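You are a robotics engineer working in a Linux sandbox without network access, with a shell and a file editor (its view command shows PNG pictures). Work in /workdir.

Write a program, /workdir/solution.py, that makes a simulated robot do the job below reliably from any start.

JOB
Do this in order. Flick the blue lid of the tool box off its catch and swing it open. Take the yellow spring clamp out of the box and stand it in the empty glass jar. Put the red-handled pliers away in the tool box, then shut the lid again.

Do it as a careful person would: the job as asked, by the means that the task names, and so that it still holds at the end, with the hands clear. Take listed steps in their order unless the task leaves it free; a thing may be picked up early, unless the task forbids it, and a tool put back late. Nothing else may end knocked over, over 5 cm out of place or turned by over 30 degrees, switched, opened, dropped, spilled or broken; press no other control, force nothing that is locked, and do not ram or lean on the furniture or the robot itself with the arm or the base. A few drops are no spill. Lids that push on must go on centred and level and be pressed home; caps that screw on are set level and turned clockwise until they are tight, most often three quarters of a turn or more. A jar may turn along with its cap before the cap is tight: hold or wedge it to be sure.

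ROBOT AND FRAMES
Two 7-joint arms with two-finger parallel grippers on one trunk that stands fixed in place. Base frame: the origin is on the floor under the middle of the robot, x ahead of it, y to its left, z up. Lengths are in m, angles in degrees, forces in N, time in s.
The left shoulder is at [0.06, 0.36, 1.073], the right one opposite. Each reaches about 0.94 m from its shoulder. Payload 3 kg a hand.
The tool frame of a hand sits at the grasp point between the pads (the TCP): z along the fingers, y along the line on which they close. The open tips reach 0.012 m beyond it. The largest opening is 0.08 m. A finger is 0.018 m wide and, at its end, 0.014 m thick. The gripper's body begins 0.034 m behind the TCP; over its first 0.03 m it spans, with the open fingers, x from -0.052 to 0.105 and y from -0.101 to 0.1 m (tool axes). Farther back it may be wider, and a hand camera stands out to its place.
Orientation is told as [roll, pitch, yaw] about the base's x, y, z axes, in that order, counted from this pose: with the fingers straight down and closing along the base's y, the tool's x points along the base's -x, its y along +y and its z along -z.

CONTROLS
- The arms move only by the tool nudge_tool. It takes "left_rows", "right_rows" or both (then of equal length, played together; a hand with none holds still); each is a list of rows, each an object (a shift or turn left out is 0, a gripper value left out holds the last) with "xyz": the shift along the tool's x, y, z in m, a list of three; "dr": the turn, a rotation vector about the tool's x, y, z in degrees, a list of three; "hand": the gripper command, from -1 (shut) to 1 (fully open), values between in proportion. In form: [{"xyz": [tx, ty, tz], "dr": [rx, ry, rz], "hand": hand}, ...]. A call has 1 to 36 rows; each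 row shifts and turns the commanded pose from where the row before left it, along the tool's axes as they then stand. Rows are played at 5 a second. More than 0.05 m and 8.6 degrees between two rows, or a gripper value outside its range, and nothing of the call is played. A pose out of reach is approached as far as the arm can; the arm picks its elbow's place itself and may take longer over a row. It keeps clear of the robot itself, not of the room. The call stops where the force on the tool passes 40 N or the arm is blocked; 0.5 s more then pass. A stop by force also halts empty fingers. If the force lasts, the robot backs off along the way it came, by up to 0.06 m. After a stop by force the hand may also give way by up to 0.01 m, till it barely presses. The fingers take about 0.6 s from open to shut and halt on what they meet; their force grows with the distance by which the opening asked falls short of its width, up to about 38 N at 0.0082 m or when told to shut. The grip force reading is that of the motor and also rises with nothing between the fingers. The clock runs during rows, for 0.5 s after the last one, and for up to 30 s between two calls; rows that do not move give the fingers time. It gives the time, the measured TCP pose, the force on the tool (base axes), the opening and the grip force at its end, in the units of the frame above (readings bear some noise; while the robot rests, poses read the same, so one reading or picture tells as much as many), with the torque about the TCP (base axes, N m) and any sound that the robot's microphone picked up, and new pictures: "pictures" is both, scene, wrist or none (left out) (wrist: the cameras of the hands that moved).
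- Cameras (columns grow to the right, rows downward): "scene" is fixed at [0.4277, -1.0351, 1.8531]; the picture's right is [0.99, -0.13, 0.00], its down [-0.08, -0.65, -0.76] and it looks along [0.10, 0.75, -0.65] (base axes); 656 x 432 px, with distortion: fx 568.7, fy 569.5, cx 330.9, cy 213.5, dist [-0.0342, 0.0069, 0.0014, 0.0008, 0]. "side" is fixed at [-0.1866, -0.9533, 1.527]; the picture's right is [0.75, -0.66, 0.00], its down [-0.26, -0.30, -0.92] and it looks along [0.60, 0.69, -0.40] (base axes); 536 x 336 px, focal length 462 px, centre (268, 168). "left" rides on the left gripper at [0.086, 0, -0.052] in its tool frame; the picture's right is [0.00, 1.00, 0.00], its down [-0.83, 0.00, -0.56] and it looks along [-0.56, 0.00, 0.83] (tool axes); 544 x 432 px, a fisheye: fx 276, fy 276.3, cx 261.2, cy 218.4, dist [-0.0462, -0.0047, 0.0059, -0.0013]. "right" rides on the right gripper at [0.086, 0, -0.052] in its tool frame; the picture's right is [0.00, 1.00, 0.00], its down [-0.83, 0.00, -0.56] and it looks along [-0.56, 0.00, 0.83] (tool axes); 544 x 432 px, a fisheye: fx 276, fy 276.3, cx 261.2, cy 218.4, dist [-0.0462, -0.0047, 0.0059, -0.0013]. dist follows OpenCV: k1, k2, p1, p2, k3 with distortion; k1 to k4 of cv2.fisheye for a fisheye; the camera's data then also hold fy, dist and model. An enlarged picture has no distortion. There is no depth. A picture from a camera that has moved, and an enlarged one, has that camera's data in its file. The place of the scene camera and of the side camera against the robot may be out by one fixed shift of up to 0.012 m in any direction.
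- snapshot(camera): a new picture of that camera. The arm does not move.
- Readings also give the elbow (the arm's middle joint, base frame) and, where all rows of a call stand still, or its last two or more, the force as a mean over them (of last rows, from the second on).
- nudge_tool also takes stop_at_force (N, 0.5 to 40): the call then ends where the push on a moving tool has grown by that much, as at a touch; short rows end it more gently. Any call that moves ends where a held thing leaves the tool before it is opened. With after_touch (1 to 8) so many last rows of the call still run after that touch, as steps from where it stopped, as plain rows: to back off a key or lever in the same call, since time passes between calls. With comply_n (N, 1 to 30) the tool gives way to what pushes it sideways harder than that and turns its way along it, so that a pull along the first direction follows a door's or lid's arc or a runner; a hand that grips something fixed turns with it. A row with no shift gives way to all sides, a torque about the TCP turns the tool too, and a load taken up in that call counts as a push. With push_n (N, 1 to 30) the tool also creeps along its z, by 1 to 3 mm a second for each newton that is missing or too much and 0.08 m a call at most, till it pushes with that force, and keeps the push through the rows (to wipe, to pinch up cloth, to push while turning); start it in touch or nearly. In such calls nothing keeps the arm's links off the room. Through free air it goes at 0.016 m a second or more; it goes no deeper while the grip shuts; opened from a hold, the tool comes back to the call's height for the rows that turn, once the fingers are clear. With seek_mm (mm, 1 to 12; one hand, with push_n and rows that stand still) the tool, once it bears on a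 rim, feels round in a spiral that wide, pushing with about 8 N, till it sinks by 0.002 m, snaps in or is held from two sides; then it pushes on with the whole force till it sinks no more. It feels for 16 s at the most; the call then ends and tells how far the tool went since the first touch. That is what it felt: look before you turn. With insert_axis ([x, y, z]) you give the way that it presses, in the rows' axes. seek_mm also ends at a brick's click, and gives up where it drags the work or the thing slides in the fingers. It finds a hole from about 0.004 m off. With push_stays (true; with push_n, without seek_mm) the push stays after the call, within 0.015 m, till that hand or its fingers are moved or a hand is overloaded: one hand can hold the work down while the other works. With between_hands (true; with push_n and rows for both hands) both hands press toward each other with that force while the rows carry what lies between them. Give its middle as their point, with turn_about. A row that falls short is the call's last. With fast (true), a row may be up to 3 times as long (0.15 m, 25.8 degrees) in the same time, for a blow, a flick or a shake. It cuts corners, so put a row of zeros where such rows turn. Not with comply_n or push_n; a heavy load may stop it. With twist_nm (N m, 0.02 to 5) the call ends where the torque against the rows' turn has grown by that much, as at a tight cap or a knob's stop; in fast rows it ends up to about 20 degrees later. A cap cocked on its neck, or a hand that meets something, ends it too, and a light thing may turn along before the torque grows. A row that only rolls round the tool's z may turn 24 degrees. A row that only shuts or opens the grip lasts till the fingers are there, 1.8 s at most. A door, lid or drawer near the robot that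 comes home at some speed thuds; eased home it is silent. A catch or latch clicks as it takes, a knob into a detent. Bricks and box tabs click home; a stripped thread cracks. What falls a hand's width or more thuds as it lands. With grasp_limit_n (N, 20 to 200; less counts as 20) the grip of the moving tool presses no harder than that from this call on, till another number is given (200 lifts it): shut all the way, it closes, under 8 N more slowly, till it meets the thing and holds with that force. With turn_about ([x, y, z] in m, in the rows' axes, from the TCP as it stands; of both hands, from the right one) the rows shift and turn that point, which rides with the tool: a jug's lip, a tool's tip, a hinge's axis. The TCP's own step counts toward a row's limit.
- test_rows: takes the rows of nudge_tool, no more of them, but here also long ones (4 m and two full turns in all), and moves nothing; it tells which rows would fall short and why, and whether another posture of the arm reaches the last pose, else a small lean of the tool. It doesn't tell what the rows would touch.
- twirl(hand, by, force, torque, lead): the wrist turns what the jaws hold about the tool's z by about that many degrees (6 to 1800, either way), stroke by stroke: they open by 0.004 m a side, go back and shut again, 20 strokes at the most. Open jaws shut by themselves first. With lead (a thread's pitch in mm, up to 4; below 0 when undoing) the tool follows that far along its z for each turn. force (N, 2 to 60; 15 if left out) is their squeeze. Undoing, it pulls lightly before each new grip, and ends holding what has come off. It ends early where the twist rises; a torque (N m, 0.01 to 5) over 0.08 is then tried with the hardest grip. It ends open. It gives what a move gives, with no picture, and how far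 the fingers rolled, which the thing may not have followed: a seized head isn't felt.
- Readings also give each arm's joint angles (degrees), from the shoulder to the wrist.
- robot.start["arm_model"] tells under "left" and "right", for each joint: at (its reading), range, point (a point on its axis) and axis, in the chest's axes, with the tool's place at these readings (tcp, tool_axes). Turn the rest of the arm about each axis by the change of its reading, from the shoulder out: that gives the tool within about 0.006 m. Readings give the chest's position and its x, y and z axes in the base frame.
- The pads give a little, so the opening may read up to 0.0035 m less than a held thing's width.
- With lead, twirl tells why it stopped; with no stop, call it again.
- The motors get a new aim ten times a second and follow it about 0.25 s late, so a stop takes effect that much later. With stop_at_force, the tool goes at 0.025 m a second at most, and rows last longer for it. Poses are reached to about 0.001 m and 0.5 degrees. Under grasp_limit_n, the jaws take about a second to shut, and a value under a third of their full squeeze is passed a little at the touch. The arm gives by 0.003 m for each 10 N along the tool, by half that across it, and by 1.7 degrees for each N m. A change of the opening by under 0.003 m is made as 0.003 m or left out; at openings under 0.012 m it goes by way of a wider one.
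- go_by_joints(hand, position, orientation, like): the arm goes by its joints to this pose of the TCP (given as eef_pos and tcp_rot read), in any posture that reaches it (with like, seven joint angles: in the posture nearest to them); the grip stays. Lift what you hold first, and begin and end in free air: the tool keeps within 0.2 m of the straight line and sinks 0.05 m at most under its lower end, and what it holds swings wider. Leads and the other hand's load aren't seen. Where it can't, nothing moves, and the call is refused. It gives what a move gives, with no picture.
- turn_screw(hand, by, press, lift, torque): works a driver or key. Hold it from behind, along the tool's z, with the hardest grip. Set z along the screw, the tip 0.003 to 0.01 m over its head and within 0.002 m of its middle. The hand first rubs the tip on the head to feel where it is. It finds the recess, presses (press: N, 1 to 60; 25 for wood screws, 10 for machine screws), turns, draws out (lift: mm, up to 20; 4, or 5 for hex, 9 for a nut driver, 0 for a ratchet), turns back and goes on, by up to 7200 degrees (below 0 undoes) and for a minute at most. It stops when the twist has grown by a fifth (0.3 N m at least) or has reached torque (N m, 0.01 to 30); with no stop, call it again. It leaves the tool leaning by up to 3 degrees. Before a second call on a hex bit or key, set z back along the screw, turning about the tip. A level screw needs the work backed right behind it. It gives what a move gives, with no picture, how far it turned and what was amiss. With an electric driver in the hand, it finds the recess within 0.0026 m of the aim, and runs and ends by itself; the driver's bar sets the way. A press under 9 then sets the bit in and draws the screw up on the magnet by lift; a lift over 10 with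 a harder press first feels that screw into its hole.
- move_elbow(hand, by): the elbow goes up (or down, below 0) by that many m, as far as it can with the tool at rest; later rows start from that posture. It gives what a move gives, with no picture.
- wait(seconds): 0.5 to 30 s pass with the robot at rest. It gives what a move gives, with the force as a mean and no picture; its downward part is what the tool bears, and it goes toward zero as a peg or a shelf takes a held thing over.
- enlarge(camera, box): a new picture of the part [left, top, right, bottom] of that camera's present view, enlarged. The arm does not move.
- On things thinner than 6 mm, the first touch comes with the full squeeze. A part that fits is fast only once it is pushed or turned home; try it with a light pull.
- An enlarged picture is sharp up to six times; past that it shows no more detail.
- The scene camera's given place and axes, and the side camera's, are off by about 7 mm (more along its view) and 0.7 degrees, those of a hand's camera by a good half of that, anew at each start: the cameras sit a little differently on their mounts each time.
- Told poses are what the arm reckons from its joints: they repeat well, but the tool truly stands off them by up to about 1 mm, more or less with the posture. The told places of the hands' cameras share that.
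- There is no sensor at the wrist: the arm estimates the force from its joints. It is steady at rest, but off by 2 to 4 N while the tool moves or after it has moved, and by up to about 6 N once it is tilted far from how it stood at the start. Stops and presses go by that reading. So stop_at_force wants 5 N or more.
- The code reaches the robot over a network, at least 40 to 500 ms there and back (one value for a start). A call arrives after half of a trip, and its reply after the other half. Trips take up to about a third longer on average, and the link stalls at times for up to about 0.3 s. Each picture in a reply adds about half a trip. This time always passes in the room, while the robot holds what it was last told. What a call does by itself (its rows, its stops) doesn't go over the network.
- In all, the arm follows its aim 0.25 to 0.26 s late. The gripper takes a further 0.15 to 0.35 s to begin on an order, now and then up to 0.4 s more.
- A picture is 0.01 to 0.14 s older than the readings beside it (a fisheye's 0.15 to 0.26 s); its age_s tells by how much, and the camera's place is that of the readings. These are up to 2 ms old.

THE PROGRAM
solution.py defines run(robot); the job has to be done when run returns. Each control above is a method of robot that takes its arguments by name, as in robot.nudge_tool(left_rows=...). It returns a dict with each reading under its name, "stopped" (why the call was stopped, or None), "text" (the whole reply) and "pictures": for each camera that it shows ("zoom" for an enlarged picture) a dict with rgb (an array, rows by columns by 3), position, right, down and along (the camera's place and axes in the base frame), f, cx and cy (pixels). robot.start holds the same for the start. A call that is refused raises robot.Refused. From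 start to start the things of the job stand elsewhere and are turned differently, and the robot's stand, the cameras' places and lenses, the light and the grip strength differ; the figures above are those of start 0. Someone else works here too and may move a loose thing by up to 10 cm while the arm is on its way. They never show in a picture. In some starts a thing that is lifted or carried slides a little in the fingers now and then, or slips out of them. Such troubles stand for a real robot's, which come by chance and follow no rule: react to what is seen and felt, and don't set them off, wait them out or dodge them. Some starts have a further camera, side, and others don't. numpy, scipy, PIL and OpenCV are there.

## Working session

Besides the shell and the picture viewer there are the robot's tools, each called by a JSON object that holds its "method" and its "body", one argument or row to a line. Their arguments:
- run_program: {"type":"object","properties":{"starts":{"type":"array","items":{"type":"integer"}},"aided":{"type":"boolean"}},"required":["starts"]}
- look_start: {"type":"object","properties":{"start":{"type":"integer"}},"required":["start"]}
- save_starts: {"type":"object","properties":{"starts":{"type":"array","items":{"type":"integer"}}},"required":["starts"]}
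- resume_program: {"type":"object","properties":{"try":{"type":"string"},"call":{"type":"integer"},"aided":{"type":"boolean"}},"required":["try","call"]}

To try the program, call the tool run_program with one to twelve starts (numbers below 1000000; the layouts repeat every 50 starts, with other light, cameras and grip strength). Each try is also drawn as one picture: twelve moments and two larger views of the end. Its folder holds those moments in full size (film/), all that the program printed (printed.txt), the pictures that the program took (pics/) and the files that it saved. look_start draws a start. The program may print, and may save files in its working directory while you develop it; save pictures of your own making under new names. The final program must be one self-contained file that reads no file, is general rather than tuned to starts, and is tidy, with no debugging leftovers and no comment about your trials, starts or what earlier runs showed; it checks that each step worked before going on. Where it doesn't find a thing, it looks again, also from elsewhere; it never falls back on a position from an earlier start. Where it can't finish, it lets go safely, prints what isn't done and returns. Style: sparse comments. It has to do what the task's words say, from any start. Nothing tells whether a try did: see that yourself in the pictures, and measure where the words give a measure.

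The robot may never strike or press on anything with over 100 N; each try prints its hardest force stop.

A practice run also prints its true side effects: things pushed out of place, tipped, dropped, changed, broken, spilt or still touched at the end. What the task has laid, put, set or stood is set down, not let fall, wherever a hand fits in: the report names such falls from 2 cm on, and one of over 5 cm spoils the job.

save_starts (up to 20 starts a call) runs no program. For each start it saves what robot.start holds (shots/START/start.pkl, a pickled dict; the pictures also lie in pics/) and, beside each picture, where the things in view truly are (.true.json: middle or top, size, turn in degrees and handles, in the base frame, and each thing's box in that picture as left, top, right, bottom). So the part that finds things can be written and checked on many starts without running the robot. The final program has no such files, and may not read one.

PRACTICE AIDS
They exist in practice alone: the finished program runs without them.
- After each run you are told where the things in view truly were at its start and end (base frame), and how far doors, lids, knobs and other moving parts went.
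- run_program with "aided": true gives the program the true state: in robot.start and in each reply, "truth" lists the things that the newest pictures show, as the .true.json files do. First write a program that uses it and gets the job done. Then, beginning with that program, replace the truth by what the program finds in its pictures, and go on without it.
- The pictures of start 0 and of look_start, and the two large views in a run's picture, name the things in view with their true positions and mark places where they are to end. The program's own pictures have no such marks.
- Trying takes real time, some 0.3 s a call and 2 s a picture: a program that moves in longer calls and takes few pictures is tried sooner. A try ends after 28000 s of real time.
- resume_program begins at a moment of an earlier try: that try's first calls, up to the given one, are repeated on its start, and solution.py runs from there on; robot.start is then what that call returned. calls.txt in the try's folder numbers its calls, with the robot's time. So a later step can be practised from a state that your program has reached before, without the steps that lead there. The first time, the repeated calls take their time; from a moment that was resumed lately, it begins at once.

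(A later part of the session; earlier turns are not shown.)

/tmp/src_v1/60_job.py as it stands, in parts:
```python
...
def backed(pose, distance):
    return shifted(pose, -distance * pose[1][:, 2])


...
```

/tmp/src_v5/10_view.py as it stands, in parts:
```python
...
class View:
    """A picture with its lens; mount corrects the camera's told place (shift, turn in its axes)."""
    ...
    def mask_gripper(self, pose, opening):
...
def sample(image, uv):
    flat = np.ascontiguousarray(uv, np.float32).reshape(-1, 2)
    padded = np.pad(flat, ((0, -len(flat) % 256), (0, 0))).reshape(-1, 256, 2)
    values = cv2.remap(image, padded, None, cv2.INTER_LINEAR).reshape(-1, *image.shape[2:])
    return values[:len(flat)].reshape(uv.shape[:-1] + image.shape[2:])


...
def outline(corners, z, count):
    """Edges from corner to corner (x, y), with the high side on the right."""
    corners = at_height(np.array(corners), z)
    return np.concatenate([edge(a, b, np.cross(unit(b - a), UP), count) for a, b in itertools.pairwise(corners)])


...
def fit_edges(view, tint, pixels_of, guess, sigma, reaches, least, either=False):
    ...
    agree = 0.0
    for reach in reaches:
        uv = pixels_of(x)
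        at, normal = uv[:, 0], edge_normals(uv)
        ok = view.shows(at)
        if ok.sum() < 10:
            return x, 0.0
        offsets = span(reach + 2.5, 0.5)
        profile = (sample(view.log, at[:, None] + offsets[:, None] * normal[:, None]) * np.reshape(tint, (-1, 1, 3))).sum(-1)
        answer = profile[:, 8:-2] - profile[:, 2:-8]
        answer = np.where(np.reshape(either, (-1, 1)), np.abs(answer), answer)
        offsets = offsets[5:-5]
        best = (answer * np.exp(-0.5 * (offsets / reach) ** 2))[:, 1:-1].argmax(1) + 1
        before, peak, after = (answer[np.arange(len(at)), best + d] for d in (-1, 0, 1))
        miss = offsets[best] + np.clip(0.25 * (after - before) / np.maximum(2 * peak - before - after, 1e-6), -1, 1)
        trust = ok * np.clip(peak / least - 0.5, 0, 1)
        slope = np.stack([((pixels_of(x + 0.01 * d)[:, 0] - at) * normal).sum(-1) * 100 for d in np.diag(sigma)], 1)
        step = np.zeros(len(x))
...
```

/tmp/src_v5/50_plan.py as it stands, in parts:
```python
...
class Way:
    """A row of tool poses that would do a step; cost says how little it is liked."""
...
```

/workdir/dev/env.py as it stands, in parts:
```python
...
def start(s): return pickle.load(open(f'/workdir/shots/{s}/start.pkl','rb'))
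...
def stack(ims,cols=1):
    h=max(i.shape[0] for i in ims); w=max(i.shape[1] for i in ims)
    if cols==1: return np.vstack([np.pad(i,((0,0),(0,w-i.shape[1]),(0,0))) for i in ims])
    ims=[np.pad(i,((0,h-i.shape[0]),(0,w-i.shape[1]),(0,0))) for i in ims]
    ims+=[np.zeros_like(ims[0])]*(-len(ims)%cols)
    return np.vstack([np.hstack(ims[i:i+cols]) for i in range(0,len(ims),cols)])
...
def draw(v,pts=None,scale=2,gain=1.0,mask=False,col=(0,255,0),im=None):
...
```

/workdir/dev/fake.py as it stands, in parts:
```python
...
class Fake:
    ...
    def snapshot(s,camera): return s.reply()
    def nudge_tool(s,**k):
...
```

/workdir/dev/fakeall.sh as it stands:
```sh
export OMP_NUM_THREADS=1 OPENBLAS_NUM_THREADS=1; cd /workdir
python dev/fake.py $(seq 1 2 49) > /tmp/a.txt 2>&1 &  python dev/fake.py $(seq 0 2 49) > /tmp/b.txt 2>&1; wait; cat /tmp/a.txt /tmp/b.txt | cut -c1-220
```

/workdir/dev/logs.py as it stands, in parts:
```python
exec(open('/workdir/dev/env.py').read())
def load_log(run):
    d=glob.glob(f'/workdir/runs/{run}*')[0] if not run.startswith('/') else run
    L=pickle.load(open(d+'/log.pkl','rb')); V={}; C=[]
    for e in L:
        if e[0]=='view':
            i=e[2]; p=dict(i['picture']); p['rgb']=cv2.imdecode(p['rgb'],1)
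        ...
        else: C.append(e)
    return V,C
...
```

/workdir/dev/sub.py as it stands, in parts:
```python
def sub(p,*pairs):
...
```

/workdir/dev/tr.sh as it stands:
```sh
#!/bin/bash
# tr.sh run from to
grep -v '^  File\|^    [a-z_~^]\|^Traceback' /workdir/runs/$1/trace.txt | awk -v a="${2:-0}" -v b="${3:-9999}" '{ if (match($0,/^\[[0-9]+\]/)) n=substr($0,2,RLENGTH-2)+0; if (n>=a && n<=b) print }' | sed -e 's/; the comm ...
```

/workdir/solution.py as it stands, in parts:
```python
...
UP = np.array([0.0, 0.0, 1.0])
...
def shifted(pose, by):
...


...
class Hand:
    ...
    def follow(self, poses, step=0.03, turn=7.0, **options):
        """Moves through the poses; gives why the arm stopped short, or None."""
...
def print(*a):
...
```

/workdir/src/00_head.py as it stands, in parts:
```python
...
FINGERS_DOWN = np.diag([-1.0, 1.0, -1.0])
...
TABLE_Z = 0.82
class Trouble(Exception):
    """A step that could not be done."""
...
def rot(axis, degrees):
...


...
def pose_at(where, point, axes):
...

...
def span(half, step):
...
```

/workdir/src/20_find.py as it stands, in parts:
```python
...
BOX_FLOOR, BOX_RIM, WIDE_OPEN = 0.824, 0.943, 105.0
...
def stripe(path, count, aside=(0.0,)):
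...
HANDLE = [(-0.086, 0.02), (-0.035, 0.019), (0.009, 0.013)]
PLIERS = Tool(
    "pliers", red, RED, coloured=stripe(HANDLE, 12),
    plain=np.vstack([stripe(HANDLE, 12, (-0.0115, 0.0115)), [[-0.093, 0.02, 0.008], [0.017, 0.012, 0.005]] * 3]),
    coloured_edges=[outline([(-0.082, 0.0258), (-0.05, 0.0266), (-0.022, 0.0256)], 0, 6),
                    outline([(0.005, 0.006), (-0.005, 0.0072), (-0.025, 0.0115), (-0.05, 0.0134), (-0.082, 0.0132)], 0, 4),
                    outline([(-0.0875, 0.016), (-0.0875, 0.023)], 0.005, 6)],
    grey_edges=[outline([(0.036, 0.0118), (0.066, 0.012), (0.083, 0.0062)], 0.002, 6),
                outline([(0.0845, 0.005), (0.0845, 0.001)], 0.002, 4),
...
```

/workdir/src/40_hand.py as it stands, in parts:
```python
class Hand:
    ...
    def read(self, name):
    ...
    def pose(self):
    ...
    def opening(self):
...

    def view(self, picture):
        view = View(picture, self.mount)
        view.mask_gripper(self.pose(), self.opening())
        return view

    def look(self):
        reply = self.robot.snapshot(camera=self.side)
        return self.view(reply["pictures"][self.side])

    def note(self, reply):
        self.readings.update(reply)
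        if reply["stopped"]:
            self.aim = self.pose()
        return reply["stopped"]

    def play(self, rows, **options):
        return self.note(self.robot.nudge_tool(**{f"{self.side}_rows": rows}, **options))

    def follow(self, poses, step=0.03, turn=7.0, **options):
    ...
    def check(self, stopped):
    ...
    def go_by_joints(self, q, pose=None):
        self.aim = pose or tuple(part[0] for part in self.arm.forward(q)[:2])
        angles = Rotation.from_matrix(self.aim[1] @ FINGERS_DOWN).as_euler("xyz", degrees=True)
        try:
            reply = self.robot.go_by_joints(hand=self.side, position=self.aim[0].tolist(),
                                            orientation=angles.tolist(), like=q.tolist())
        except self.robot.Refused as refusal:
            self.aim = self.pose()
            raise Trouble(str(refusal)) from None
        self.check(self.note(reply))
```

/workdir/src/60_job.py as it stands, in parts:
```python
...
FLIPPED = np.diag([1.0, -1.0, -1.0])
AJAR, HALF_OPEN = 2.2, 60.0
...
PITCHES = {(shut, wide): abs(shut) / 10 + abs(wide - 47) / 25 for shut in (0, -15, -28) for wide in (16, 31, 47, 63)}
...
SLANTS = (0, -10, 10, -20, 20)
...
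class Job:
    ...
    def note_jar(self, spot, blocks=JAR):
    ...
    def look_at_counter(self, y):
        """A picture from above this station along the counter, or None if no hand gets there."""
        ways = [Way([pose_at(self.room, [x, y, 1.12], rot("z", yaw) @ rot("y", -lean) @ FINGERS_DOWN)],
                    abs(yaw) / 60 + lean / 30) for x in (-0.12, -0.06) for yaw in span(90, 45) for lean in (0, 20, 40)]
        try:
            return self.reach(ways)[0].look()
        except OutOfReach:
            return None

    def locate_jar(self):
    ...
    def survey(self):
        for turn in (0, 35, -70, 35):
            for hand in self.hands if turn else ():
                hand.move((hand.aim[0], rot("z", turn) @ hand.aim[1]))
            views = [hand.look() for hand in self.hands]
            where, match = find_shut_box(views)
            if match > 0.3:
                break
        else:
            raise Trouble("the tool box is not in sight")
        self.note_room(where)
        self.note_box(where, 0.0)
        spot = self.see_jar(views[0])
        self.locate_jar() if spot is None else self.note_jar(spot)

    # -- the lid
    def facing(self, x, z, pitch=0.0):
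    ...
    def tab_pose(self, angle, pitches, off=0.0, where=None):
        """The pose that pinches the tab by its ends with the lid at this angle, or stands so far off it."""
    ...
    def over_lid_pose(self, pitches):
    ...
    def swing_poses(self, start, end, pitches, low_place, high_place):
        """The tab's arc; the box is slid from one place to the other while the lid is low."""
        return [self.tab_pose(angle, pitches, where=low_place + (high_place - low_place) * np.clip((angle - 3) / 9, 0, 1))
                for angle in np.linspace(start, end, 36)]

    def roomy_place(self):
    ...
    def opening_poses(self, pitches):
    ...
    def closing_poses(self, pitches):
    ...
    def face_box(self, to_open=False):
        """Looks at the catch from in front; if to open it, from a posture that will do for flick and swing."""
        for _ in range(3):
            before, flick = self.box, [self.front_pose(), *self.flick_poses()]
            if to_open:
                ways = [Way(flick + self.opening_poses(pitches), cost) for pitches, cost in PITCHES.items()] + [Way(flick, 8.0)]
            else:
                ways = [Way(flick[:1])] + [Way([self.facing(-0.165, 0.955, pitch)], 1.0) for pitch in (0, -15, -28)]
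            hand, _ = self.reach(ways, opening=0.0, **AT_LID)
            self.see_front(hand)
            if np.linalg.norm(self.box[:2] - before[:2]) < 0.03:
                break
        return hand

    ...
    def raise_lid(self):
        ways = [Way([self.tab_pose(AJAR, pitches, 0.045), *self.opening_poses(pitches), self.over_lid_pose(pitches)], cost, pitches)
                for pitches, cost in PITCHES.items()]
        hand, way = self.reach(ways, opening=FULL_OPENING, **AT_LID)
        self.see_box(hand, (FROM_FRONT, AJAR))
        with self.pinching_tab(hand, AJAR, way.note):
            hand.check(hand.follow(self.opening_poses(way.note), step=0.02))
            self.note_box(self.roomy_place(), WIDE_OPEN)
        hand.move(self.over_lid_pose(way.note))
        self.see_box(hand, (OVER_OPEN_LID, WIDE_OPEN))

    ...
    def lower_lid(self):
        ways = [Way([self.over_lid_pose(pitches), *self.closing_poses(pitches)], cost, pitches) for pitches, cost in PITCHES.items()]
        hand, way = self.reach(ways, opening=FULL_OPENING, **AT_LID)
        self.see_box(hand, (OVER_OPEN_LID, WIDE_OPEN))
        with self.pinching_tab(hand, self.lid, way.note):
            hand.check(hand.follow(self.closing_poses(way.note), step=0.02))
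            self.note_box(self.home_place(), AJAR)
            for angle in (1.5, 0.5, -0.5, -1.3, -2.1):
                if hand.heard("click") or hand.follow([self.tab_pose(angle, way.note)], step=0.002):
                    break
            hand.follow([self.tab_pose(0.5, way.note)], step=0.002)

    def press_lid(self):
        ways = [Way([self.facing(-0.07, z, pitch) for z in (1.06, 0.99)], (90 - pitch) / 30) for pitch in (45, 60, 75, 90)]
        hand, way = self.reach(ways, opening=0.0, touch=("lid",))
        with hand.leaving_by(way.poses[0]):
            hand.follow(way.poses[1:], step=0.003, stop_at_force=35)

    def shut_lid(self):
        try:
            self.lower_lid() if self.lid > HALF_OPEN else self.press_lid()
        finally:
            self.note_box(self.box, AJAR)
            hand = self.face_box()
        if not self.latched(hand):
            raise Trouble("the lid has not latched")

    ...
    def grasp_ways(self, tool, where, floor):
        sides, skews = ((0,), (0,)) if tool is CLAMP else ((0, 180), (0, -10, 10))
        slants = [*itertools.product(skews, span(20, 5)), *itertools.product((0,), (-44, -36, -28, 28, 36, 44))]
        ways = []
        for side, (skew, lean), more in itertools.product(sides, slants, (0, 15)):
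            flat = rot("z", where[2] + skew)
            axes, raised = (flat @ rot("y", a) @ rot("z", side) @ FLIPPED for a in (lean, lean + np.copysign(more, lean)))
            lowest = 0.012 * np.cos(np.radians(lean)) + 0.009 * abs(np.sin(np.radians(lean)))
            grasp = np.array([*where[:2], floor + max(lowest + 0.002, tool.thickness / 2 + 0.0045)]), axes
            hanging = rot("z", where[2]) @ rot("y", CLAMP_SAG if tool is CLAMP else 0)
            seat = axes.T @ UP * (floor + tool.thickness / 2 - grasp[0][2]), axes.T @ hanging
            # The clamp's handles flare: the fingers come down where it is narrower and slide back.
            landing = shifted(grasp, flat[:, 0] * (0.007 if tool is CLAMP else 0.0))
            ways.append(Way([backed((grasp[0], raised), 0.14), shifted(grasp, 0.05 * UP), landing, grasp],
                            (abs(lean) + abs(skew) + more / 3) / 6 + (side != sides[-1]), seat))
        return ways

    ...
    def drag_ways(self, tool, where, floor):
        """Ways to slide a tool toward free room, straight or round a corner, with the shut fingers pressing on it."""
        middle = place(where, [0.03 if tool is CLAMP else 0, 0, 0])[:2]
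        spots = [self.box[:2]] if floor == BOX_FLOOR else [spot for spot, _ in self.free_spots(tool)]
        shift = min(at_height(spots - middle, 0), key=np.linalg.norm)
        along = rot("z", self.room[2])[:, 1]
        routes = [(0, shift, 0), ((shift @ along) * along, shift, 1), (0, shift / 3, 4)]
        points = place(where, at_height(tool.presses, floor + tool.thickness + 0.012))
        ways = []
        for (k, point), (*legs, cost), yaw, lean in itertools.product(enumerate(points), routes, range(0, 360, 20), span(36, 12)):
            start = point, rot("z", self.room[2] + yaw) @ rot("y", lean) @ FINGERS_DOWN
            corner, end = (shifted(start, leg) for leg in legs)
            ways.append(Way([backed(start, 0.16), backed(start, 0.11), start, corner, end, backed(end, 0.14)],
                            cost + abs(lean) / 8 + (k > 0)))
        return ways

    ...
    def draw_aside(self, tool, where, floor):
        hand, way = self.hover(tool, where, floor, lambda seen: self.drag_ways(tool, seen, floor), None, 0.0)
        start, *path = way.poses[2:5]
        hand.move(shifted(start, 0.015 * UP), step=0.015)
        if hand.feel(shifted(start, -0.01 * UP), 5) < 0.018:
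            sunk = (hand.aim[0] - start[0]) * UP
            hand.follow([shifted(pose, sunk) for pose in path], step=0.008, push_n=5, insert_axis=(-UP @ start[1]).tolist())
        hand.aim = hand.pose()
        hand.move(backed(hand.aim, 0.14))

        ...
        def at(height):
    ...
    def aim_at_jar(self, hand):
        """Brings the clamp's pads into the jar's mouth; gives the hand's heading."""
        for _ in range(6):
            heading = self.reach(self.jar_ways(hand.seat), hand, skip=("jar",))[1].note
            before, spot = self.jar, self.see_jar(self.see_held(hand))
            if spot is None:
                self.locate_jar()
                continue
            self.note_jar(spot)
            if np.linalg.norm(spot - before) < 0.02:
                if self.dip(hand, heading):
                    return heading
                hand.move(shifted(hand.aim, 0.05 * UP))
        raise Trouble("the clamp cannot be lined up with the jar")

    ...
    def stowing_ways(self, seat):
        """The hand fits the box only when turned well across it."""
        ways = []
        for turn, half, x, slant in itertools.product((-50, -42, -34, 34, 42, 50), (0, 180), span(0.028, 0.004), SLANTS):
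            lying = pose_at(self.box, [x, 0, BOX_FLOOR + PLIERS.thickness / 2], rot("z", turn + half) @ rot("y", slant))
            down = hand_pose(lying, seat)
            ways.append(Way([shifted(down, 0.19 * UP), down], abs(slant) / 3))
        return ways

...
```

```bash
cd /workdir; cat > /tmp/a.py <<'E'
exec(open('/workdir/dev/logs.py').read())
ims=[]
for run,tags in (('036_start25',(18,19,22)),('036_start18',(19,))):
    V,C=load_log(run)
    for t in tags: ims.append(draw(V[t],scale=1,mask=True))
cv2.imwrite('/tmp/a.png',stack(ims,2))
E
python /tmp/a.py; W=200 dev/tr.sh 038_start44 60 76 | grep -v travel
```

```text
[60] look left 
 > find_lying 15 ['pliers'] (([ 0.5119, 0.3615, 289.875 ]), (0.9784534))
== hover
[61] nudge left t=120.1 [0.5121, 0.3612, 0.9739] [0.0, 0.0, -70.6] F [-0.2, -0.3, 0.8] op 0.08 0.0 q [-14, -8, 14, 144, 3, 44, -73]
[62] look left 
 > find_lying 16 ['pliers'] (([ 0.5126, 0.3622, 289.5 ]), (0.9917053))
[63] nudge left t=121.9 [0.5131, 0.3616, 0.8845] [0.0, 0.0, -70.4] F [-0.2, -0.2, 0.2] op 0.08 0.1 q [-14, 4, 14, 146, -2, 30, -69]
[64] look left pliers: [0.566, 0.349, 0.828] yaw=-52.0 tilt=1 foot=[0.818, 0.837]
 > find_lying 17 ['pliers'] (([ 0.5146, 0.3611, 289.5 ]), (0.98738843))
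[65] nudge left t=123.2 [0.5152, 0.3604, 0.8624] [0.0, 0.0, -70.4] F [0.1, 0.2, -0.8] op 0.08 0.1 q [-14, 8, 13, 146, -4, 27, -68]
[66] nudge left t=125.6 [0.5146, 0.3608, 0.8341] [0.2, 0.0, -70.7] F [0.9, 0.5, 2.2] op 0.08 0.6 q [-17, 12, 15, 146, -9, 22, -64]
[67] nudge left t=127.3 [0.515, 0.3618, 0.8342] [0.1, 0.0, -70.0] F [1.8, 3.3, 0.9] op 0.0131 33.1 q [-17, 12, 15, 146, -9, 22, -64]
[68] nudge left t=129.1 [0.5152, 0.3603, 0.834] [0.1, 0.0, -70.6] F [1.0, 0.2, 0.5] op 0.08 0.1 q [-17, 12, 15, 146, -9, 22, -64]
[69] nudge left t=131.8 [0.5154, 0.3613, 0.9743] [0.1, 0.0, -70.6] F [1.4, -0.3, -1.8] op 0.08 0.0 q [-17, -8, 17, 143, 3, 44, -73]
Trying to put the pliers in the box: the fingers missed the pliers.
== stow_pliers
== locate
[70] nudge left t=136.0 [0.5081, 0.3091, 1.1209] [0.0, -0.2, 0.1] F [0.4, 0.4, -1.9] op 0.08 0.0 q [-23, -21, 26, 131, 10, 68, -2]
[71] look left lid: [0.79, 0.046, 1.037] now=105.0; pliers: [0.546, 0.313, 0.828] yaw=-70.0 tilt=1 foot=[0.818, 0.837]; box: [0.615, 0.039, 0.881] yaw=-88.0 tilt=0 foot=[0.82, 0.943]
 > find_lying 18 ['pliers'] (([ 0.5552, 0.3121, 284.625 ]), (0.9744096))
== hover
[72] nudge left t=140.4 [0.549, 0.3351, 0.9739] [0.1, -10.3, -75.5] F [0.2, -0.2, -0.1] op 0.08 0.1 q [-14, -3, 15, 139, 16, 43, -86]
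[73] look left 
 > find_lying 19 ['pliers'] (([ 0.5571, 0.3157, 283.5 ]), (0.985427))
[74] nudge left t=142.5 [0.5573, 0.3148, 0.8853] [0.0, -9.9, -76.7] F [-0.8, 0.4, 0.2] op 0.08 0.1 q [-12, 10, 16, 139, 14, 30, -86]
[75] look left 
 > find_lying 20 ['pliers'] (([ 0.5574, 0.314 , 283.875 ]), (0.9694394))
[76] nudge left t=143.8 [0.5578, 0.313, 0.8635] [-0.1, -10.0, -76.1] F [0.8, 1.3, 0.8] op 0.08 0.0 q [-11, 13, 15, 139, 14, 26, -85]
```

View /tmp/a.png

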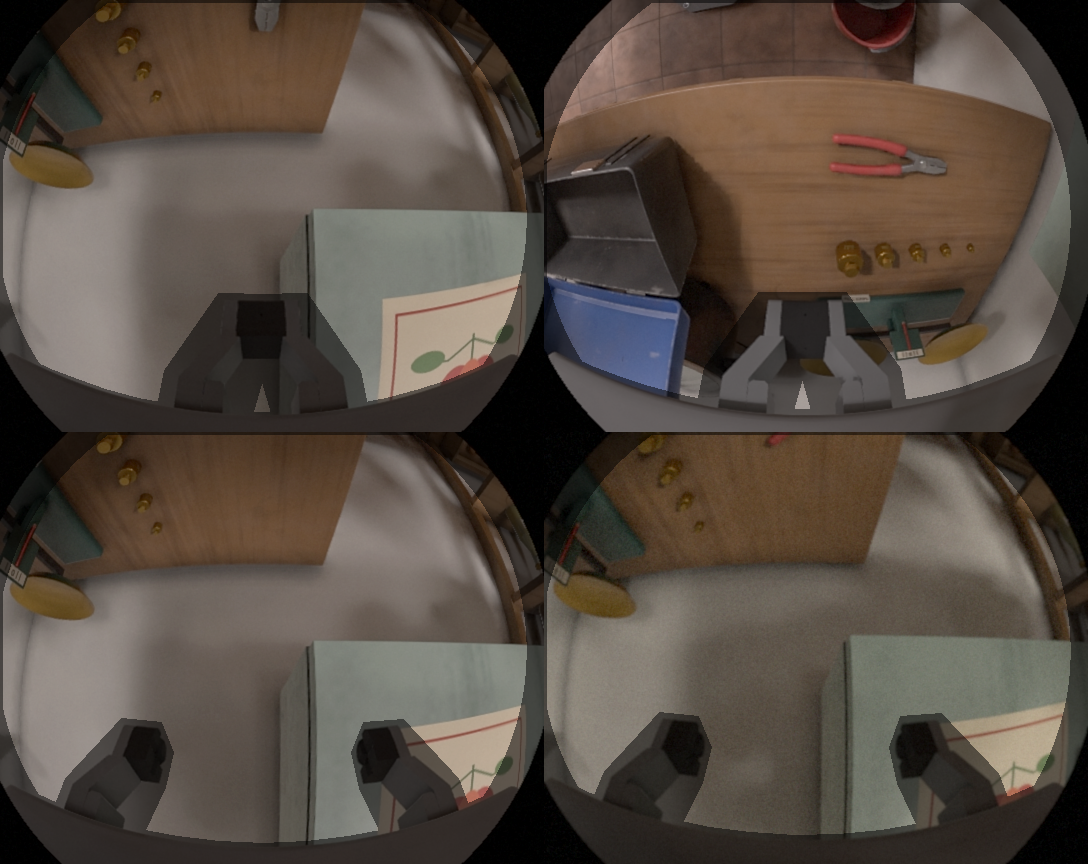

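```bash
cd /workdir; cat > /tmp/e.py <<'E'
exec(open('/workdir/dev/sub.py').read())
sub('src/60_job.py',
('''        """A picture from above this station along the counter, or None if no hand gets there."""
        ways = [Way([pose_at(self.room, [x, y, 1.12], rot("z", yaw) @ rot("y", -lean) @ FINGERS_DOWN)],
                    abs(yaw) / 60 + lean / 30) for x in (-0.12, -0.06) for yaw in span(90, 45) for lean in (0, 20, 40)]
''','''        """A picture of this station along the counter, or None if no hand gets there."""
        ways = []
        for x, yaw, lean in itertools.product((-0.12, -0.06), span(90, 45), (0, 20, 40)):
            pointing = pose_at(self.room, [x, y, TABLE_Z], rot("z", yaw) @ rot("y", -lean) @ FINGERS_DOWN)
            ways.append(Way([backed(pointing, 0.3)], abs(yaw) / 60 + lean / 30))
'''),
('''        self.locate_jar() if spot is None else self.note_jar(spot)
''','''        if spot is None:
            self.locate_jar()
        else:
            self.note_jar(spot)
'''),
('''            self.lower_lid() if self.lid > HALF_OPEN else self.press_lid()
''','''            if self.lid > HALF_OPEN:
                self.lower_lid()
            else:
                self.press_lid()
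'''))
sub('src/40_hand.py',
('''    def note(self, reply):
        self.readings.update(reply)
''','''    def order(self, control, **arguments):
        """Calls a control of the robot; gives why it stopped short, or None."""
        try:
            reply = control(**arguments)
        except self.robot.Refused as refusal:
            self.aim = self.pose()
            raise Trouble(str(refusal)) from None
        self.readings.update(reply)
'''),
('''        return self.note(self.robot.nudge_tool(**{f"{self.side}_rows": rows}, **options))
''','''        return self.order(self.robot.nudge_tool, **{f"{self.side}_rows": rows}, **options)
'''),
('''        try:
            reply = self.robot.go_by_joints(hand=self.side, position=self.aim[0].tolist(),
                                            orientation=angles.tolist(), like=q.tolist())
        except self.robot.Refused as refusal:
            self.aim = self.pose()
            raise Trouble(str(refusal)) from None
        self.check(self.note(reply))
''','''        self.check(self.order(self.robot.go_by_joints, hand=self.side, position=self.aim[0].tolist(),
                              orientation=angles.tolist(), like=q.tolist()))
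'''),
('''    def view(self, picture):
        view = View(picture, self.mount)
        view.mask_gripper(self.pose(), self.opening())
        return view

    def look(self):
        reply = self.robot.snapshot(camera=self.side)
        return self.view(reply["pictures"][self.side])
''','''    def look(self):
        view = View(self.robot.snapshot(camera=self.side)["pictures"][self.side], self.mount)
        view.mask_gripper(self.pose(), self.opening())
        return view
'''))
E
python /tmp/e.py; dev/build.sh; grep -n "\.view(" src/*.py dev/fake.py dev/fuzz.py dev/hooks.py; ls shots | sort -n | tr '\n' ' '; echo; awk 'length>120{print FILENAME":"FNR": "length}' src/*.py; python -m pyflakes --version; cat dev/fakeall.sh
```

```text
1642 solution.py
0 1 2 3 4 5 6 7 8 9 10 11 12 13 14 15 16 17 18 19 20 21 22 23 24 25 26 27 28 29 30 31 32 33 34 35 36 37 38 39 40 41 42 43 44 45 46 47 48 49 
src/10_view.py:116: 125
src/20_find.py:158: 123
src/60_job.py:206: 122
src/60_job.py:234: 128
src/60_job.py:268: 132
src/60_job.py:295: 133
src/60_job.py:307: 123
src/60_job.py:332: 122
src/60_job.py:360: 130
src/60_job.py:406: 124
src/60_job.py:538: 121
export OMP_NUM_THREADS=1 OPENBLAS_NUM_THREADS=1; cd /workdir
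python dev/fake.py $(seq 1 2 49) > /tmp/a.txt 2>&1 &  python dev/fake.py $(seq 0 2 49) > /tmp/b.txt 2>&1; wait; cat /tmp/a.txt /tmp/b.txt | cut -c1-220
python3.13: No module named pyflakes
```

```bash
cd /workdir; cat > /tmp/e.py <<'E'
exec(open('/workdir/dev/sub.py').read())
sub('src/10_view.py',
('''        profile = (sample(view.log, at[:, None] + offsets[:, None] * normal[:, None]) * np.reshape(tint, (-1, 1, 3))).sum(-1)
''','''        across = at[:, None] + offsets[:, None] * normal[:, None]
        profile = (sample(view.log, across) * np.reshape(tint, (-1, 1, 3))).sum(-1)
'''))
sub('src/20_find.py',
('''    plain=np.vstack([stripe(HANDLE, 12, (-0.0115, 0.0115)), [[-0.093, 0.02, 0.008], [0.017, 0.012, 0.005]] * 3]),
    coloured_edges=[outline([(-0.082, 0.0258), (-0.05, 0.0266), (-0.022, 0.0256)], 0, 6),
                    outline([(0.005, 0.006), (-0.005, 0.0072), (-0.025, 0.0115), (-0.05, 0.0134), (-0.082, 0.0132)], 0, 4),
''','''    plain=np.vstack([stripe(HANDLE, 12, (-0.0115, 0.0115)), [[-0.093, 0.02, 0.008], [0.017, 0.012, 0.005]] * 3]),
    coloured_edges=[outline([(-0.082, 0.0258), (-0.05, 0.0266), (-0.022, 0.0256)], 0, 6),
                    outline([(0.005, 0.006), (-0.005, 0.0072), (-0.025, 0.0115), (-0.05, 0.0134),
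                             (-0.082, 0.0132)], 0, 4),
'''))
sub('src/60_job.py',
('''        return [self.tab_pose(angle, pitches, where=low_place + (high_place - low_place) * np.clip((angle - 3) / 9, 0, 1))
                for angle in np.linspace(start, end, 36)]
''','''        slide = high_place - low_place
        return [self.tab_pose(angle, pitches, where=low_place + slide * np.clip((angle - 3) / 9, 0, 1))
                for angle in np.linspace(start, end, 36)]
'''),
('''                ways = [Way(flick + self.opening_poses(pitches), cost) for pitches, cost in PITCHES.items()] + [Way(flick, 8.0)]
''','''                ways = [Way(flick + self.opening_poses(pitches), cost) for pitches, cost in PITCHES.items()]
                ways.append(Way(flick, 8.0))
'''),
('''        ways = [Way([self.tab_pose(AJAR, pitches, 0.045), *self.opening_poses(pitches), self.over_lid_pose(pitches)], cost, pitches)
                for pitches, cost in PITCHES.items()]
''','''        ways = [Way([self.tab_pose(AJAR, pitches, 0.045), *self.opening_poses(pitches), self.over_lid_pose(pitches)],
                    cost, pitches) for pitches, cost in PITCHES.items()]
'''),
('''        ways = [Way([self.over_lid_pose(pitches), *self.closing_poses(pitches)], cost, pitches) for pitches, cost in PITCHES.items()]
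''','''        ways = [Way([self.over_lid_pose(pitches), *self.closing_poses(pitches)], cost, pitches)
                for pitches, cost in PITCHES.items()]
'''),
('''        ways = [Way([self.facing(-0.07, z, pitch) for z in (1.06, 0.99)], (90 - pitch) / 30) for pitch in (45, 60, 75, 90)]
''','''        ways = [Way([self.facing(-0.07, z, pitch) for z in (1.06, 0.99)], (90 - pitch) / 30)
                for pitch in (45, 60, 75, 90)]
'''),
('''            axes, raised = (flat @ rot("y", a) @ rot("z", side) @ FLIPPED for a in (lean, lean + np.copysign(more, lean)))
''','''            axes, raised = (flat @ rot("y", angle) @ rot("z", side) @ FLIPPED
                            for angle in (lean, lean + np.copysign(more, lean)))
'''),
('''        for (k, point), (*legs, cost), yaw, lean in itertools.product(enumerate(points), routes, range(0, 360, 20), span(36, 12)):
''','''        for (k, point), (*legs, cost), yaw, lean in itertools.product(enumerate(points), routes,
                                                                      range(0, 360, 20), span(36, 12)):
'''),
('''            hand.follow([shifted(pose, sunk) for pose in path], step=0.008, push_n=5, insert_axis=(-UP @ start[1]).tolist())
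''','''            hand.follow([shifted(pose, sunk) for pose in path], step=0.008,
                        push_n=5, insert_axis=(-UP @ start[1]).tolist())
'''),
('''        for turn, half, x, slant in itertools.product((-50, -42, -34, 34, 42, 50), (0, 180), span(0.028, 0.004), SLANTS):
            lying = pose_at(self.box, [x, 0, BOX_FLOOR + PLIERS.thickness / 2], rot("z", turn + half) @ rot("y", slant))
''','''        turns = [turn + half for turn in (-50, -42, -34, 34, 42, 50) for half in (0, 180)]
        for turn, x, slant in itertools.product(turns, span(0.028, 0.004), SLANTS):
            lying = pose_at(self.box, [x, 0, BOX_FLOOR + PLIERS.thickness / 2], rot("z", turn) @ rot("y", slant))
'''))
E
python /tmp/e.py; dev/build.sh final; awk 'length>120{print FILENAME":"FNR": "length}' src/*.py; python - <<'E'
import ast,collections
t=ast.parse(open('/workdir/solution.py').read())
use=collections.Counter()
for n in ast.walk(t):
    if isinstance(n,ast.Name) and isinstance(n.ctx,ast.Load): use[n.id]+=1
    if isinstance(n,ast.Attribute) and isinstance(n.ctx,ast.Load): use[n.attr]+=1
for n in ast.walk(t):
    if isinstance(n,(ast.FunctionDef,ast.ClassDef)) and not use[n.name]: print('unused def',n.name)
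    if isinstance(n,ast.Name) and isinstance(n.ctx,ast.Store) and not use[n.id]: print('unused',n.id,n.lineno)
    if isinstance(n,ast.Attribute) and isinstance(n.ctx,ast.Store) and not use[n.attr]: print('unused attr',n.attr,n.lineno)
    if isinstance(n,(ast.Import,ast.ImportFrom)):
        for a in n.names:
            if not use[(a.asname or a.name).split('.')[0]]: print('unused import',a.name)
    if isinstance(n,ast.FunctionDef):
        loads={m.id for m in ast.walk(n) if isinstance(m,ast.Name) and isinstance(m.ctx,ast.Load)}
        for m in ast.walk(n):
            if isinstance(m,ast.Name) and isinstance(m.ctx,ast.Store) and m.id not in loads and m.id!='_': print('local unused',n.name,m.id)
        for a in n.args.args:
            if a.arg not in loads and a.arg!='self': print('arg unused',n.name,a.arg)
E
dev/build.sh; time bash dev/fakeall.sh | awk '{print}' | head -60
```

```text
1574 solution.py
unused def run
unused def __init__
unused def __init__
unused def __init__
unused def __init__
unused def __init__
unused _ 1556
unused _ 344
unused _ 735
unused _ 1182
unused _ 1325
unused _ 1369
unused _ 1443
unused _ 1511
unused _ 1523
unused _ 119
unused _ 663
unused _ 896
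unused _ 904
unused _ 911
unused _ 1082
unused _ 1469
unused _ 1189
unused _ 1505
unused _ 1505
unused _ 1309
unused _ 1574
1652 solution.py
Traceback (most recent call last):
  File "/workdir/dev/fake.py", line 117, in <module>
    for n in a: go(n,'v' in sys.argv)
                ~~^^^^^^^^^^^^^^^^^^^
  File "/workdir/dev/fake.py", line 108, in go
    R.step=name; j=R.jcalls; getattr(job,name)(); R.notes.append(f'{name[:5]}:{R.jcalls-j}')
                             ~~~~~~~~~~~~~~~~~^^
  File "/workdir/src/60_job.py", line 537, in move_clamp
    hand = hand or self.take_clamp()
                   ~~~~~~~~~~~~~~~^^
  File "/workdir/src/60_job.py", line 472, in take_clamp
    self.pick_up(CLAMP, hand)
    ~~~~~~~~~~~~^^^^^^^^^^^^^
  File "/workdir/src/60_job.py", line 420, in pick_up
    where, floor = self.locate(tool, hand)
                   ~~~~~~~~~~~^^^^^^^^^^^^
  File "/workdir/src/60_job.py", line 161, in locate
    where = view and self.see_tool(view, tool, floor)
                     ~~~~~~~~~~~~~^^^^^^^^^^^^^^^^^^^
  File "/workdir/src/60_job.py", line 110, in see_tool
    where, match = find_lying(view, tool, floor, spots, yaw)
                   ~~~~~~~~~~^^^^^^^^^^^^^^^^^^^^^^^^^^^^^^^
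TypeError: find_lying() takes 4 positional arguments but 5 were given
Traceback (most recent call last):
  File "/workdir/dev/fake.py", line 117, in <module>
    for n in a: go(n,'v' in sys.argv)
                ~~^^^^^^^^^^^^^^^^^^^
  File "/workdir/dev/fake.py", line 108, in go
    R.step=name; j=R.jcalls; getattr(job,name)(); R.notes.append(f'{name[:5]}:{R.jcalls-j}')
                             ~~~~~~~~~~~~~~~~~^^
  File "/workdir/src/60_job.py", line 537, in move_clamp
    hand = hand or self.take_clamp()
                   ~~~~~~~~~~~~~~~^^
  File "/workdir/src/60_job.py", line 472, in take_clamp
    self.pick_up(CLAMP, hand)
    ~~~~~~~~~~~~^^^^^^^^^^^^^
  File "/workdir/src/60_job.py", line 420, in pick_up
    where, floor = self.locate(tool, hand)
                   ~~~~~~~~~~~^^^^^^^^^^^^
  File "/workdir/src/60_job.py", line 161, in locate
    where = view and self.see_tool(view, tool, floor)
                     ~~~~~~~~~~~~~^^^^^^^^^^^^^^^^^^^
  File "/workdir/src/60_job.py", line 110, in see_tool
    where, match = find_lying(view, tool, floor, spots, yaw)
                   ~~~~~~~~~~^^^^^^^^^^^^^^^^^^^^^^^^^^^^^^^
TypeError: find_lying() takes 4 positional arguments but 5 were given
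real	0m8.089s
user	0m15.188s
sys	0m0.487s
```

```bash
cd /workdir; grep -n "def find_lying" dev/fake.py dev/fuzz.py; sed -i -E 's/def find_lying\(([^)]*)\)/def find_lying(\1,yaw=None)/' dev/fake.py dev/fuzz.py; time bash dev/fakeall.sh | cut -c1-150
```

```text
dev/fake.py:57:def find_lying(view,tool,floor,spots):
1 ok calls 80 rows 598 surve:0 l l (0,47) open_:0 r (c lean 0 cost 0.0) move_:0 r l l (p lean 0 cost 0.0) stow_:0 l (0,47) l shut_:0 15 s
3 ok calls 85 rows 581 surve:0 l l (0,31) open_:0 r (c lean 0 cost 0.0) move_:0 r l l (p lean 5 cost 2.7) stow_:4 r (0,31) r shut_:3 13 s
5 ok calls 82 rows 589 surve:0 l l (0,47) open_:0 r (c lean 0 cost 0.0) move_:0 r l l (p lean 0 cost 0.0) stow_:3 r (0,47) r shut_:0 15 s
7 ok calls 85 rows 572 surve:0 l l (0,47) open_:0 r (c lean 0 cost 0.0) move_:0 r l l (p lean 0 cost 0.0) stow_:3 r (0,47) r shut_:4 15 s
9 ok calls 89 rows 552 surve:0 l l (0,47) open_:0 r (c lean 0 cost 0.0) move_:0 r l l (p lean 0 cost 0.0) stow_:4 r (0,47) r shut_:4 15 s
11 ok calls 85 rows 588 surve:0 l l (0,47) open_:0 r (c lean 0 cost 0.0) move_:0 r l l (p lean 0 cost 0.0) stow_:4 r (0,47) r shut_:3 17 s
13 ok calls 82 rows 594 surve:0 l l (0,47) open_:0 r (c lean 0 cost 0.0) move_:0 r l l (p lean 5 cost 1.8) stow_:3 r (0,47) r shut_:0 16 s
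15 ok calls 83 rows 595 surve:0 l l (0,47) open_:0 r (c lean 0 cost 0.0) move_:0 r l l (p lean 0 cost 1.0) stow_:4 r (0,47) r shut_:0 16 s
17 ok calls 83 rows 589 surve:0 l l (0,47) open_:0 r (c lean 0 cost 0.0) move_:0 r l l (p lean 0 cost 0.0) stow_:4 r (0,47) r shut_:0 15 s
19 ok calls 92 rows 636 surve:0 l l (0,31) open_:0 r (c lean 0 cost 0.0) move_:0 r l l (p lean 0 cost 1.0) DRAG l l (p lean 0 cost 0.0) stow_:2 r (0,3
21 ok calls 83 rows 588 surve:0 l l (0,47) open_:0 r (c lean 0 cost 0.0) move_:0 r l l (p lean 0 cost 0.0) stow_:4 r (0,47) r shut_:0 14 s
23 ok calls 83 rows 601 surve:0 l l (0,47) open_:0 r (c lean 0 cost 0.0) move_:0 r l l (p lean 0 cost 1.0) stow_:4 r (0,47) r shut_:0 14 s
25 ok calls 82 rows 606 surve:0 l l (0,47) open_:0 r (c lean 0 cost 0.0) move_:0 r l l (p lean 20 cost 3.3) stow_:3 r (0,47) r shut_:0 15 s
27 ok calls 83 rows 579 surve:0 l l (0,47) open_:0 r (c lean 0 cost 0.0) move_:0 r l l (p lean 0 cost 1.0) stow_:2 r (0,47) r shut_:3 15 s
29 ok calls 83 rows 594 surve:0 l l (0,47) open_:0 r (c lean 0 cost 0.0) move_:0 r l l (p lean 0 cost 1.0) stow_:4 r (0,47) r shut_:0 14 s
31 ok calls 83 rows 595 surve:0 l l (0,47) open_:0 r (c lean 0 cost 0.0) move_:0 r l l (p lean 10 cost 2.7) stow_:4 r (0,47) r shut_:0 13 s
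33 ok calls 90 rows 553 surve:0 l l (0,31) open_:0 r (c lean 0 cost 0.0) move_:0 r l l (p lean 10 cost 2.5) stow_:4 l (0,31) l shut_:5 13 s
35 ok calls 81 rows 585 surve:0 l l (0,47) open_:0 r (c lean 0 cost 0.0) move_:0 r l l (p lean 0 cost 0.0) stow_:2 r (0,47) r shut_:0 15 s
37 ok calls 84 rows 585 surve:0 l l (0,31) open_:0 r (c lean 0 cost 0.0) move_:0 r l l (p lean 0 cost 0.0) stow_:2 r (0,31) r shut_:4 15 s
39 ok calls 80 rows 581 surve:0 l l (0,47) open_:0 r (c lean 0 cost 0.0) move_:0 r l l (p lean 0 cost 0.0) stow_:0 l (0,47) l shut_:0 16 s
41 ok calls 86 rows 560 surve:0 l l (0,31) open_:0 r (c lean 0 cost 0.0) move_:0 r l l (p lean 0 cost 0.0) stow_:2 r (0,31) r shut_:7 17 s
43 ok calls 96 rows 519 surve:0 l r (-15,47) open_:13 r (c lean 0 cost 0.0) move_:0 r r (p lean 28 cost 5.7) stow_:4 r (0,47) r shut_:6 14 s
45 ok calls 92 rows 648 surve:0 l l (0,47) open_:0 r (c lean 0 cost 0.0) move_:0 r l l (p lean 12 cost 2.5) DRAG l l (p lean 0 cost 1.0) stow_:4 r (0,
47 ok calls 83 rows 590 surve:0 l l (0,47) open_:0 r (c lean 0 cost 0.0) move_:0 r l l (p lean 0 cost 0.0) stow_:4 r (0,47) r shut_:0 17 s
49 ok calls 89 rows 547 surve:0 l l (0,47) open_:0 r (c lean 0 cost 0.0) move_:0 r l l (p lean 0 cost 0.0) stow_:4 r (0,47) r shut_:4 17 s
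0 ok calls 81 rows 591 surve:0 l l (0,47) open_:0 r (c lean 0 cost 0.0) move_:0 r l l (p lean 0 cost 0.0) stow_:2 r (0,47) r shut_:0 15 s
2 ok calls 92 rows 630 surve:0 l l (0,47) open_:0 r (c lean 0 cost 0.0) move_:0 r l l (p lean 0 cost 0.0) DRAG l l (p lean 0 cost 1.0) stow_:2 r (0,47
4 ok calls 81 rows 596 surve:0 l l (0,47) open_:0 r (c lean 0 cost 0.0) move_:0 r l l (p lean 0 cost 1.8) stow_:2 r (0,47) r shut_:0 14 s
6 ok calls 84 rows 576 surve:0 l l (0,47) open_:0 r (c lean 0 cost 0.0) move_:0 r l l (p lean 15 cost 4.2) stow_:2 r (0,47) r shut_:4 16 s
8 ok calls 82 rows 595 surve:0 l l (0,47) open_:0 r (c lean 0 cost 0.0) move_:0 r l l (p lean 5 cost 0.8) stow_:3 r (0,47) r shut_:0 16 s
10 ok calls 81 rows 582 surve:0 l l (0,47) open_:0 r (c lean 0 cost 0.0) move_:0 r l l (p lean 5 cost 2.5) stow_:2 l (0,47) l shut_:0 16 s
12 ok calls 92 rows 637 surve:0 l l (0,47) open_:0 r (c lean 0 cost 0.0) move_:0 r l l (p lean 0 cost 1.0) DRAG l l (p lean 0 cost 1.0) stow_:2 r (0,4
14 ok calls 80 rows 587 surve:0 l l (0,47) open_:0 r (c lean 0 cost 0.0) move_:0 r l l (p lean 0 cost 0.0) stow_:0 l (0,47) l shut_:0 15 s
16 ok calls 83 rows 600 surve:0 l l (0,47) open_:0 r (c lean 0 cost 0.0) move_:0 r l l (p lean 0 cost 0.0) stow_:4 r (0,47) r shut_:0 16 s
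18 ok calls 81 rows 587 surve:0 l l (0,47) open_:0 r (c lean 0 cost 0.0) move_:0 r l l (p lean 20 cost 6.8) stow_:2 r (0,47) r shut_:0 16 s
20 ok calls 83 rows 595 surve:0 l l (0,47) open_:0 r (c lean 0 cost 0.0) move_:0 r l l (p lean 0 cost 0.0) stow_:4 r (0,47) r shut_:0 15 s
22 ok calls 87 rows 571 surve:0 l l (0,47) open_:0 r (c lean 0 cost 0.8) move_:0 r l l (p lean 0 cost 0.0) stow_:4 l (0,47) l shut_:5 14 s
24 ok calls 81 rows 591 surve:0 l l (0,47) open_:0 r (c lean 0 cost 0.0) move_:0 r l l (p lean 10 cost 1.7) stow_:2 r (0,47) r shut_:0 15 s
26 ok calls 83 rows 611 surve:0 l l (0,47) open_:0 r (c lean 0 cost 0.0) move_:0 r l l (p lean 20 cost 3.3) stow_:4 r (0,47) r shut_:0 14 s
28 ok calls 84 rows 598 surve:0 l l (0,31) open_:0 r (c lean 0 cost 0.0) move_:0 r l l (p lean 20 cost 4.3) stow_:6 r (0,31) r shut_:0 11 s
30 ok calls 87 rows 546 surve:0 l l (0,47) open_:0 r (c lean 0 cost 0.0) move_:0 r l l (p lean 0 cost 0.0) stow_:2 r (0,47) r shut_:4 15 s
32 ok calls 82 rows 587 surve:0 l l (0,47) open_:0 r (c lean 0 cost 0.0) move_:0 r l l (p lean 0 cost 0.0) stow_:3 r (0,47) r shut_:0 15 s
34 ok calls 83 rows 584 surve:0 l l (0,47) open_:0 r (c lean 0 cost 0.0) move_:0 r l l (p lean 0 cost 0.0) stow_:4 r (0,47) r shut_:0 14 s
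36 ok calls 84 rows 552 surve:0 l l (0,47) open_:0 r (c lean 0 cost 0.0) move_:0 r l l (p lean 0 cost 1.0) stow_:2 l (0,47) l shut_:0 15 s
38 ok calls 81 rows 593 surve:0 l l (0,31) open_:0 r (c lean 0 cost 0.0) move_:0 r l l (p lean 0 cost 0.0) stow_:2 r (0,31) r shut_:0 16 s
40 ok calls 83 rows 589 surve:0 l l (0,47) open_:0 r (c lean 0 cost 0.0) move_:0 r l l (p lean 20 cost 3.3) stow_:4 r (0,47) r shut_:0 15 s
42 ok calls 83 rows 590 surve:0 l l (0,47) open_:0 r (c lean 0 cost 0.0) move_:0 r l l (p lean 0 cost 0.0) stow_:4 r (0,47) r shut_:0 15 s
44 ok calls 80 rows 592 surve:0 l l (0,47) open_:0 r (c lean 0 cost 0.0) move_:0 r l l (p lean 0 cost 0.0) stow_:0 l (0,47) l shut_:0 16 s
46 ok calls 83 rows 585 surve:0 l l (0,47) open_:0 r (c lean 0 cost 0.0) move_:0 r l l (p lean 0 cost 0.0) stow_:4 r (0,47) r shut_:0 16 s
48 ok calls 82 rows 591 surve:0 l l (0,47) open_:0 r (c lean 0 cost 0.0) move_:0 r l l (p lean 5 cost 2.7) stow_:3 r (0,47) r shut_:0 15 s
real	6m22.429s
user	12m21.629s
sys	0m10.663s
```

{"method": "save_starts", "body": {
  "starts": [1000,1001,1002,1003,1004,1005,1006,1007,1008,1009,1010,1011,1012,1013,1014,1015,1016,1017,1018,1019]
}}

```text
shots/1000: start.pkl, pics/000_scene.true.json, pics/000_right.true.json, pics/000_left.true.json, pics/000_side.true.json
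shots/1001: start.pkl, pics/000_scene.true.json, pics/000_right.true.json, pics/000_left.true.json, pics/000_side.true.json
shots/1002: start.pkl, pics/000_scene.true.json, pics/000_right.true.json, pics/000_left.true.json, pics/000_side.true.json
shots/1003: start.pkl, pics/000_scene.true.json, pics/000_right.true.json, pics/000_left.true.json, pics/000_side.true.json
shots/1004: start.pkl, pics/000_scene.true.json, pics/000_right.true.json, pics/000_left.true.json, pics/000_side.true.json
shots/1005: start.pkl, pics/000_scene.true.json, pics/000_right.true.json, pics/000_left.true.json, pics/000_side.true.json
shots/1006: start.pkl, pics/000_scene.true.json, pics/000_right.true.json, pics/000_left.true.json, pics/000_side.true.json
shots/1007: start.pkl, pics/000_scene.true.json, pics/000_right.true.json, pics/000_left.true.json, pics/000_side.true.json
shots/1008: start.pkl, pics/000_scene.true.json, pics/000_right.true.json, pics/000_left.true.json, pics/000_side.true.json
shots/1009: start.pkl, pics/000_scene.true.json, pics/000_right.true.json, pics/000_left.true.json, pics/000_side.true.json
shots/1010: start.pkl, pics/000_scene.true.json, pics/000_right.true.json, pics/000_left.true.json, pics/000_side.true.json
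shots/1011: start.pkl, pics/000_scene.true.json, pics/000_right.true.json, pics/000_left.true.json, pics/000_side.true.json
shots/1012: start.pkl, pics/000_scene.true.json, pics/000_right.true.json, pics/000_left.true.json, pics/000_side.true.json
shots/1013: start.pkl, pics/000_scene.true.json, pics/000_right.true.json, pics/000_left.true.json, pics/000_side.true.json
shots/1014: start.pkl, pics/000_scene.true.json, pics/000_right.true.json, pics/000_left.true.json, pics/000_side.true.json
shots/1015: start.pkl, pics/000_scene.true.json, pics/000_right.true.json, pics/000_left.true.json, pics/000_side.true.json
shots/1016: start.pkl, pics/000_scene.true.json, pics/000_right.true.json, pics/000_left.true.json, pics/000_side.true.json
shots/1017: start.pkl, pics/000_scene.true.json, pics/000_right.true.json, pics/000_left.true.json, pics/000_side.true.json
shots/1018: start.pkl, pics/000_scene.true.json, pics/000_right.true.json, pics/000_left.true.json, pics/000_side.true.json
shots/1019: start.pkl, pics/000_scene.true.json, pics/000_right.true.json, pics/000_left.true.json, pics/000_side.true.json
```

{"method": "save_starts", "body": {
  "starts": [1020,1021,1022,1023,1024,1025,1026,1027,1028,1029,1030,1031,1032,1033,1034,1035,1036,1037,1038,1039]
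}}

```text
shots/1020: start.pkl, pics/000_scene.true.json, pics/000_right.true.json, pics/000_left.true.json, pics/000_side.true.json
shots/1021: start.pkl, pics/000_scene.true.json, pics/000_right.true.json, pics/000_left.true.json, pics/000_side.true.json
shots/1022: start.pkl, pics/000_scene.true.json, pics/000_right.true.json, pics/000_left.true.json, pics/000_side.true.json
shots/1023: start.pkl, pics/000_scene.true.json, pics/000_right.true.json, pics/000_left.true.json, pics/000_side.true.json
shots/1024: start.pkl, pics/000_scene.true.json, pics/000_right.true.json, pics/000_left.true.json, pics/000_side.true.json
shots/1025: start.pkl, pics/000_scene.true.json, pics/000_right.true.json, pics/000_left.true.json, pics/000_side.true.json
shots/1026: start.pkl, pics/000_scene.true.json, pics/000_right.true.json, pics/000_left.true.json, pics/000_side.true.json
shots/1027: start.pkl, pics/000_scene.true.json, pics/000_right.true.json, pics/000_left.true.json, pics/000_side.true.json
shots/1028: start.pkl, pics/000_scene.true.json, pics/000_right.true.json, pics/000_left.true.json, pics/000_side.true.json
shots/1029: start.pkl, pics/000_scene.true.json, pics/000_right.true.json, pics/000_left.true.json, pics/000_side.true.json
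shots/1030: start.pkl, pics/000_scene.true.json, pics/000_right.true.json, pics/000_left.true.json, pics/000_side.true.json
shots/1031: start.pkl, pics/000_scene.true.json, pics/000_right.true.json, pics/000_left.true.json, pics/000_side.true.json
shots/1032: start.pkl, pics/000_scene.true.json, pics/000_right.true.json, pics/000_left.true.json, pics/000_side.true.json
shots/1033: start.pkl, pics/000_scene.true.json, pics/000_right.true.json, pics/000_left.true.json
shots/1034: start.pkl, pics/000_scene.true.json, pics/000_right.true.json, pics/000_left.true.json, pics/000_side.true.json
shots/1035: start.pkl, pics/000_scene.true.json, pics/000_right.true.json, pics/000_left.true.json, pics/000_side.true.json
shots/1036: start.pkl, pics/000_scene.true.json, pics/000_right.true.json, pics/000_left.true.json, pics/000_side.true.json
shots/1037: start.pkl, pics/000_scene.true.json, pics/000_right.true.json, pics/000_left.true.json, pics/000_side.true.json
shots/1038: start.pkl, pics/000_scene.true.json, pics/000_right.true.json, pics/000_left.true.json, pics/000_side.true.json
shots/1039: start.pkl, pics/000_scene.true.json, pics/000_right.true.json, pics/000_left.true.json, pics/000_side.true.json
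```

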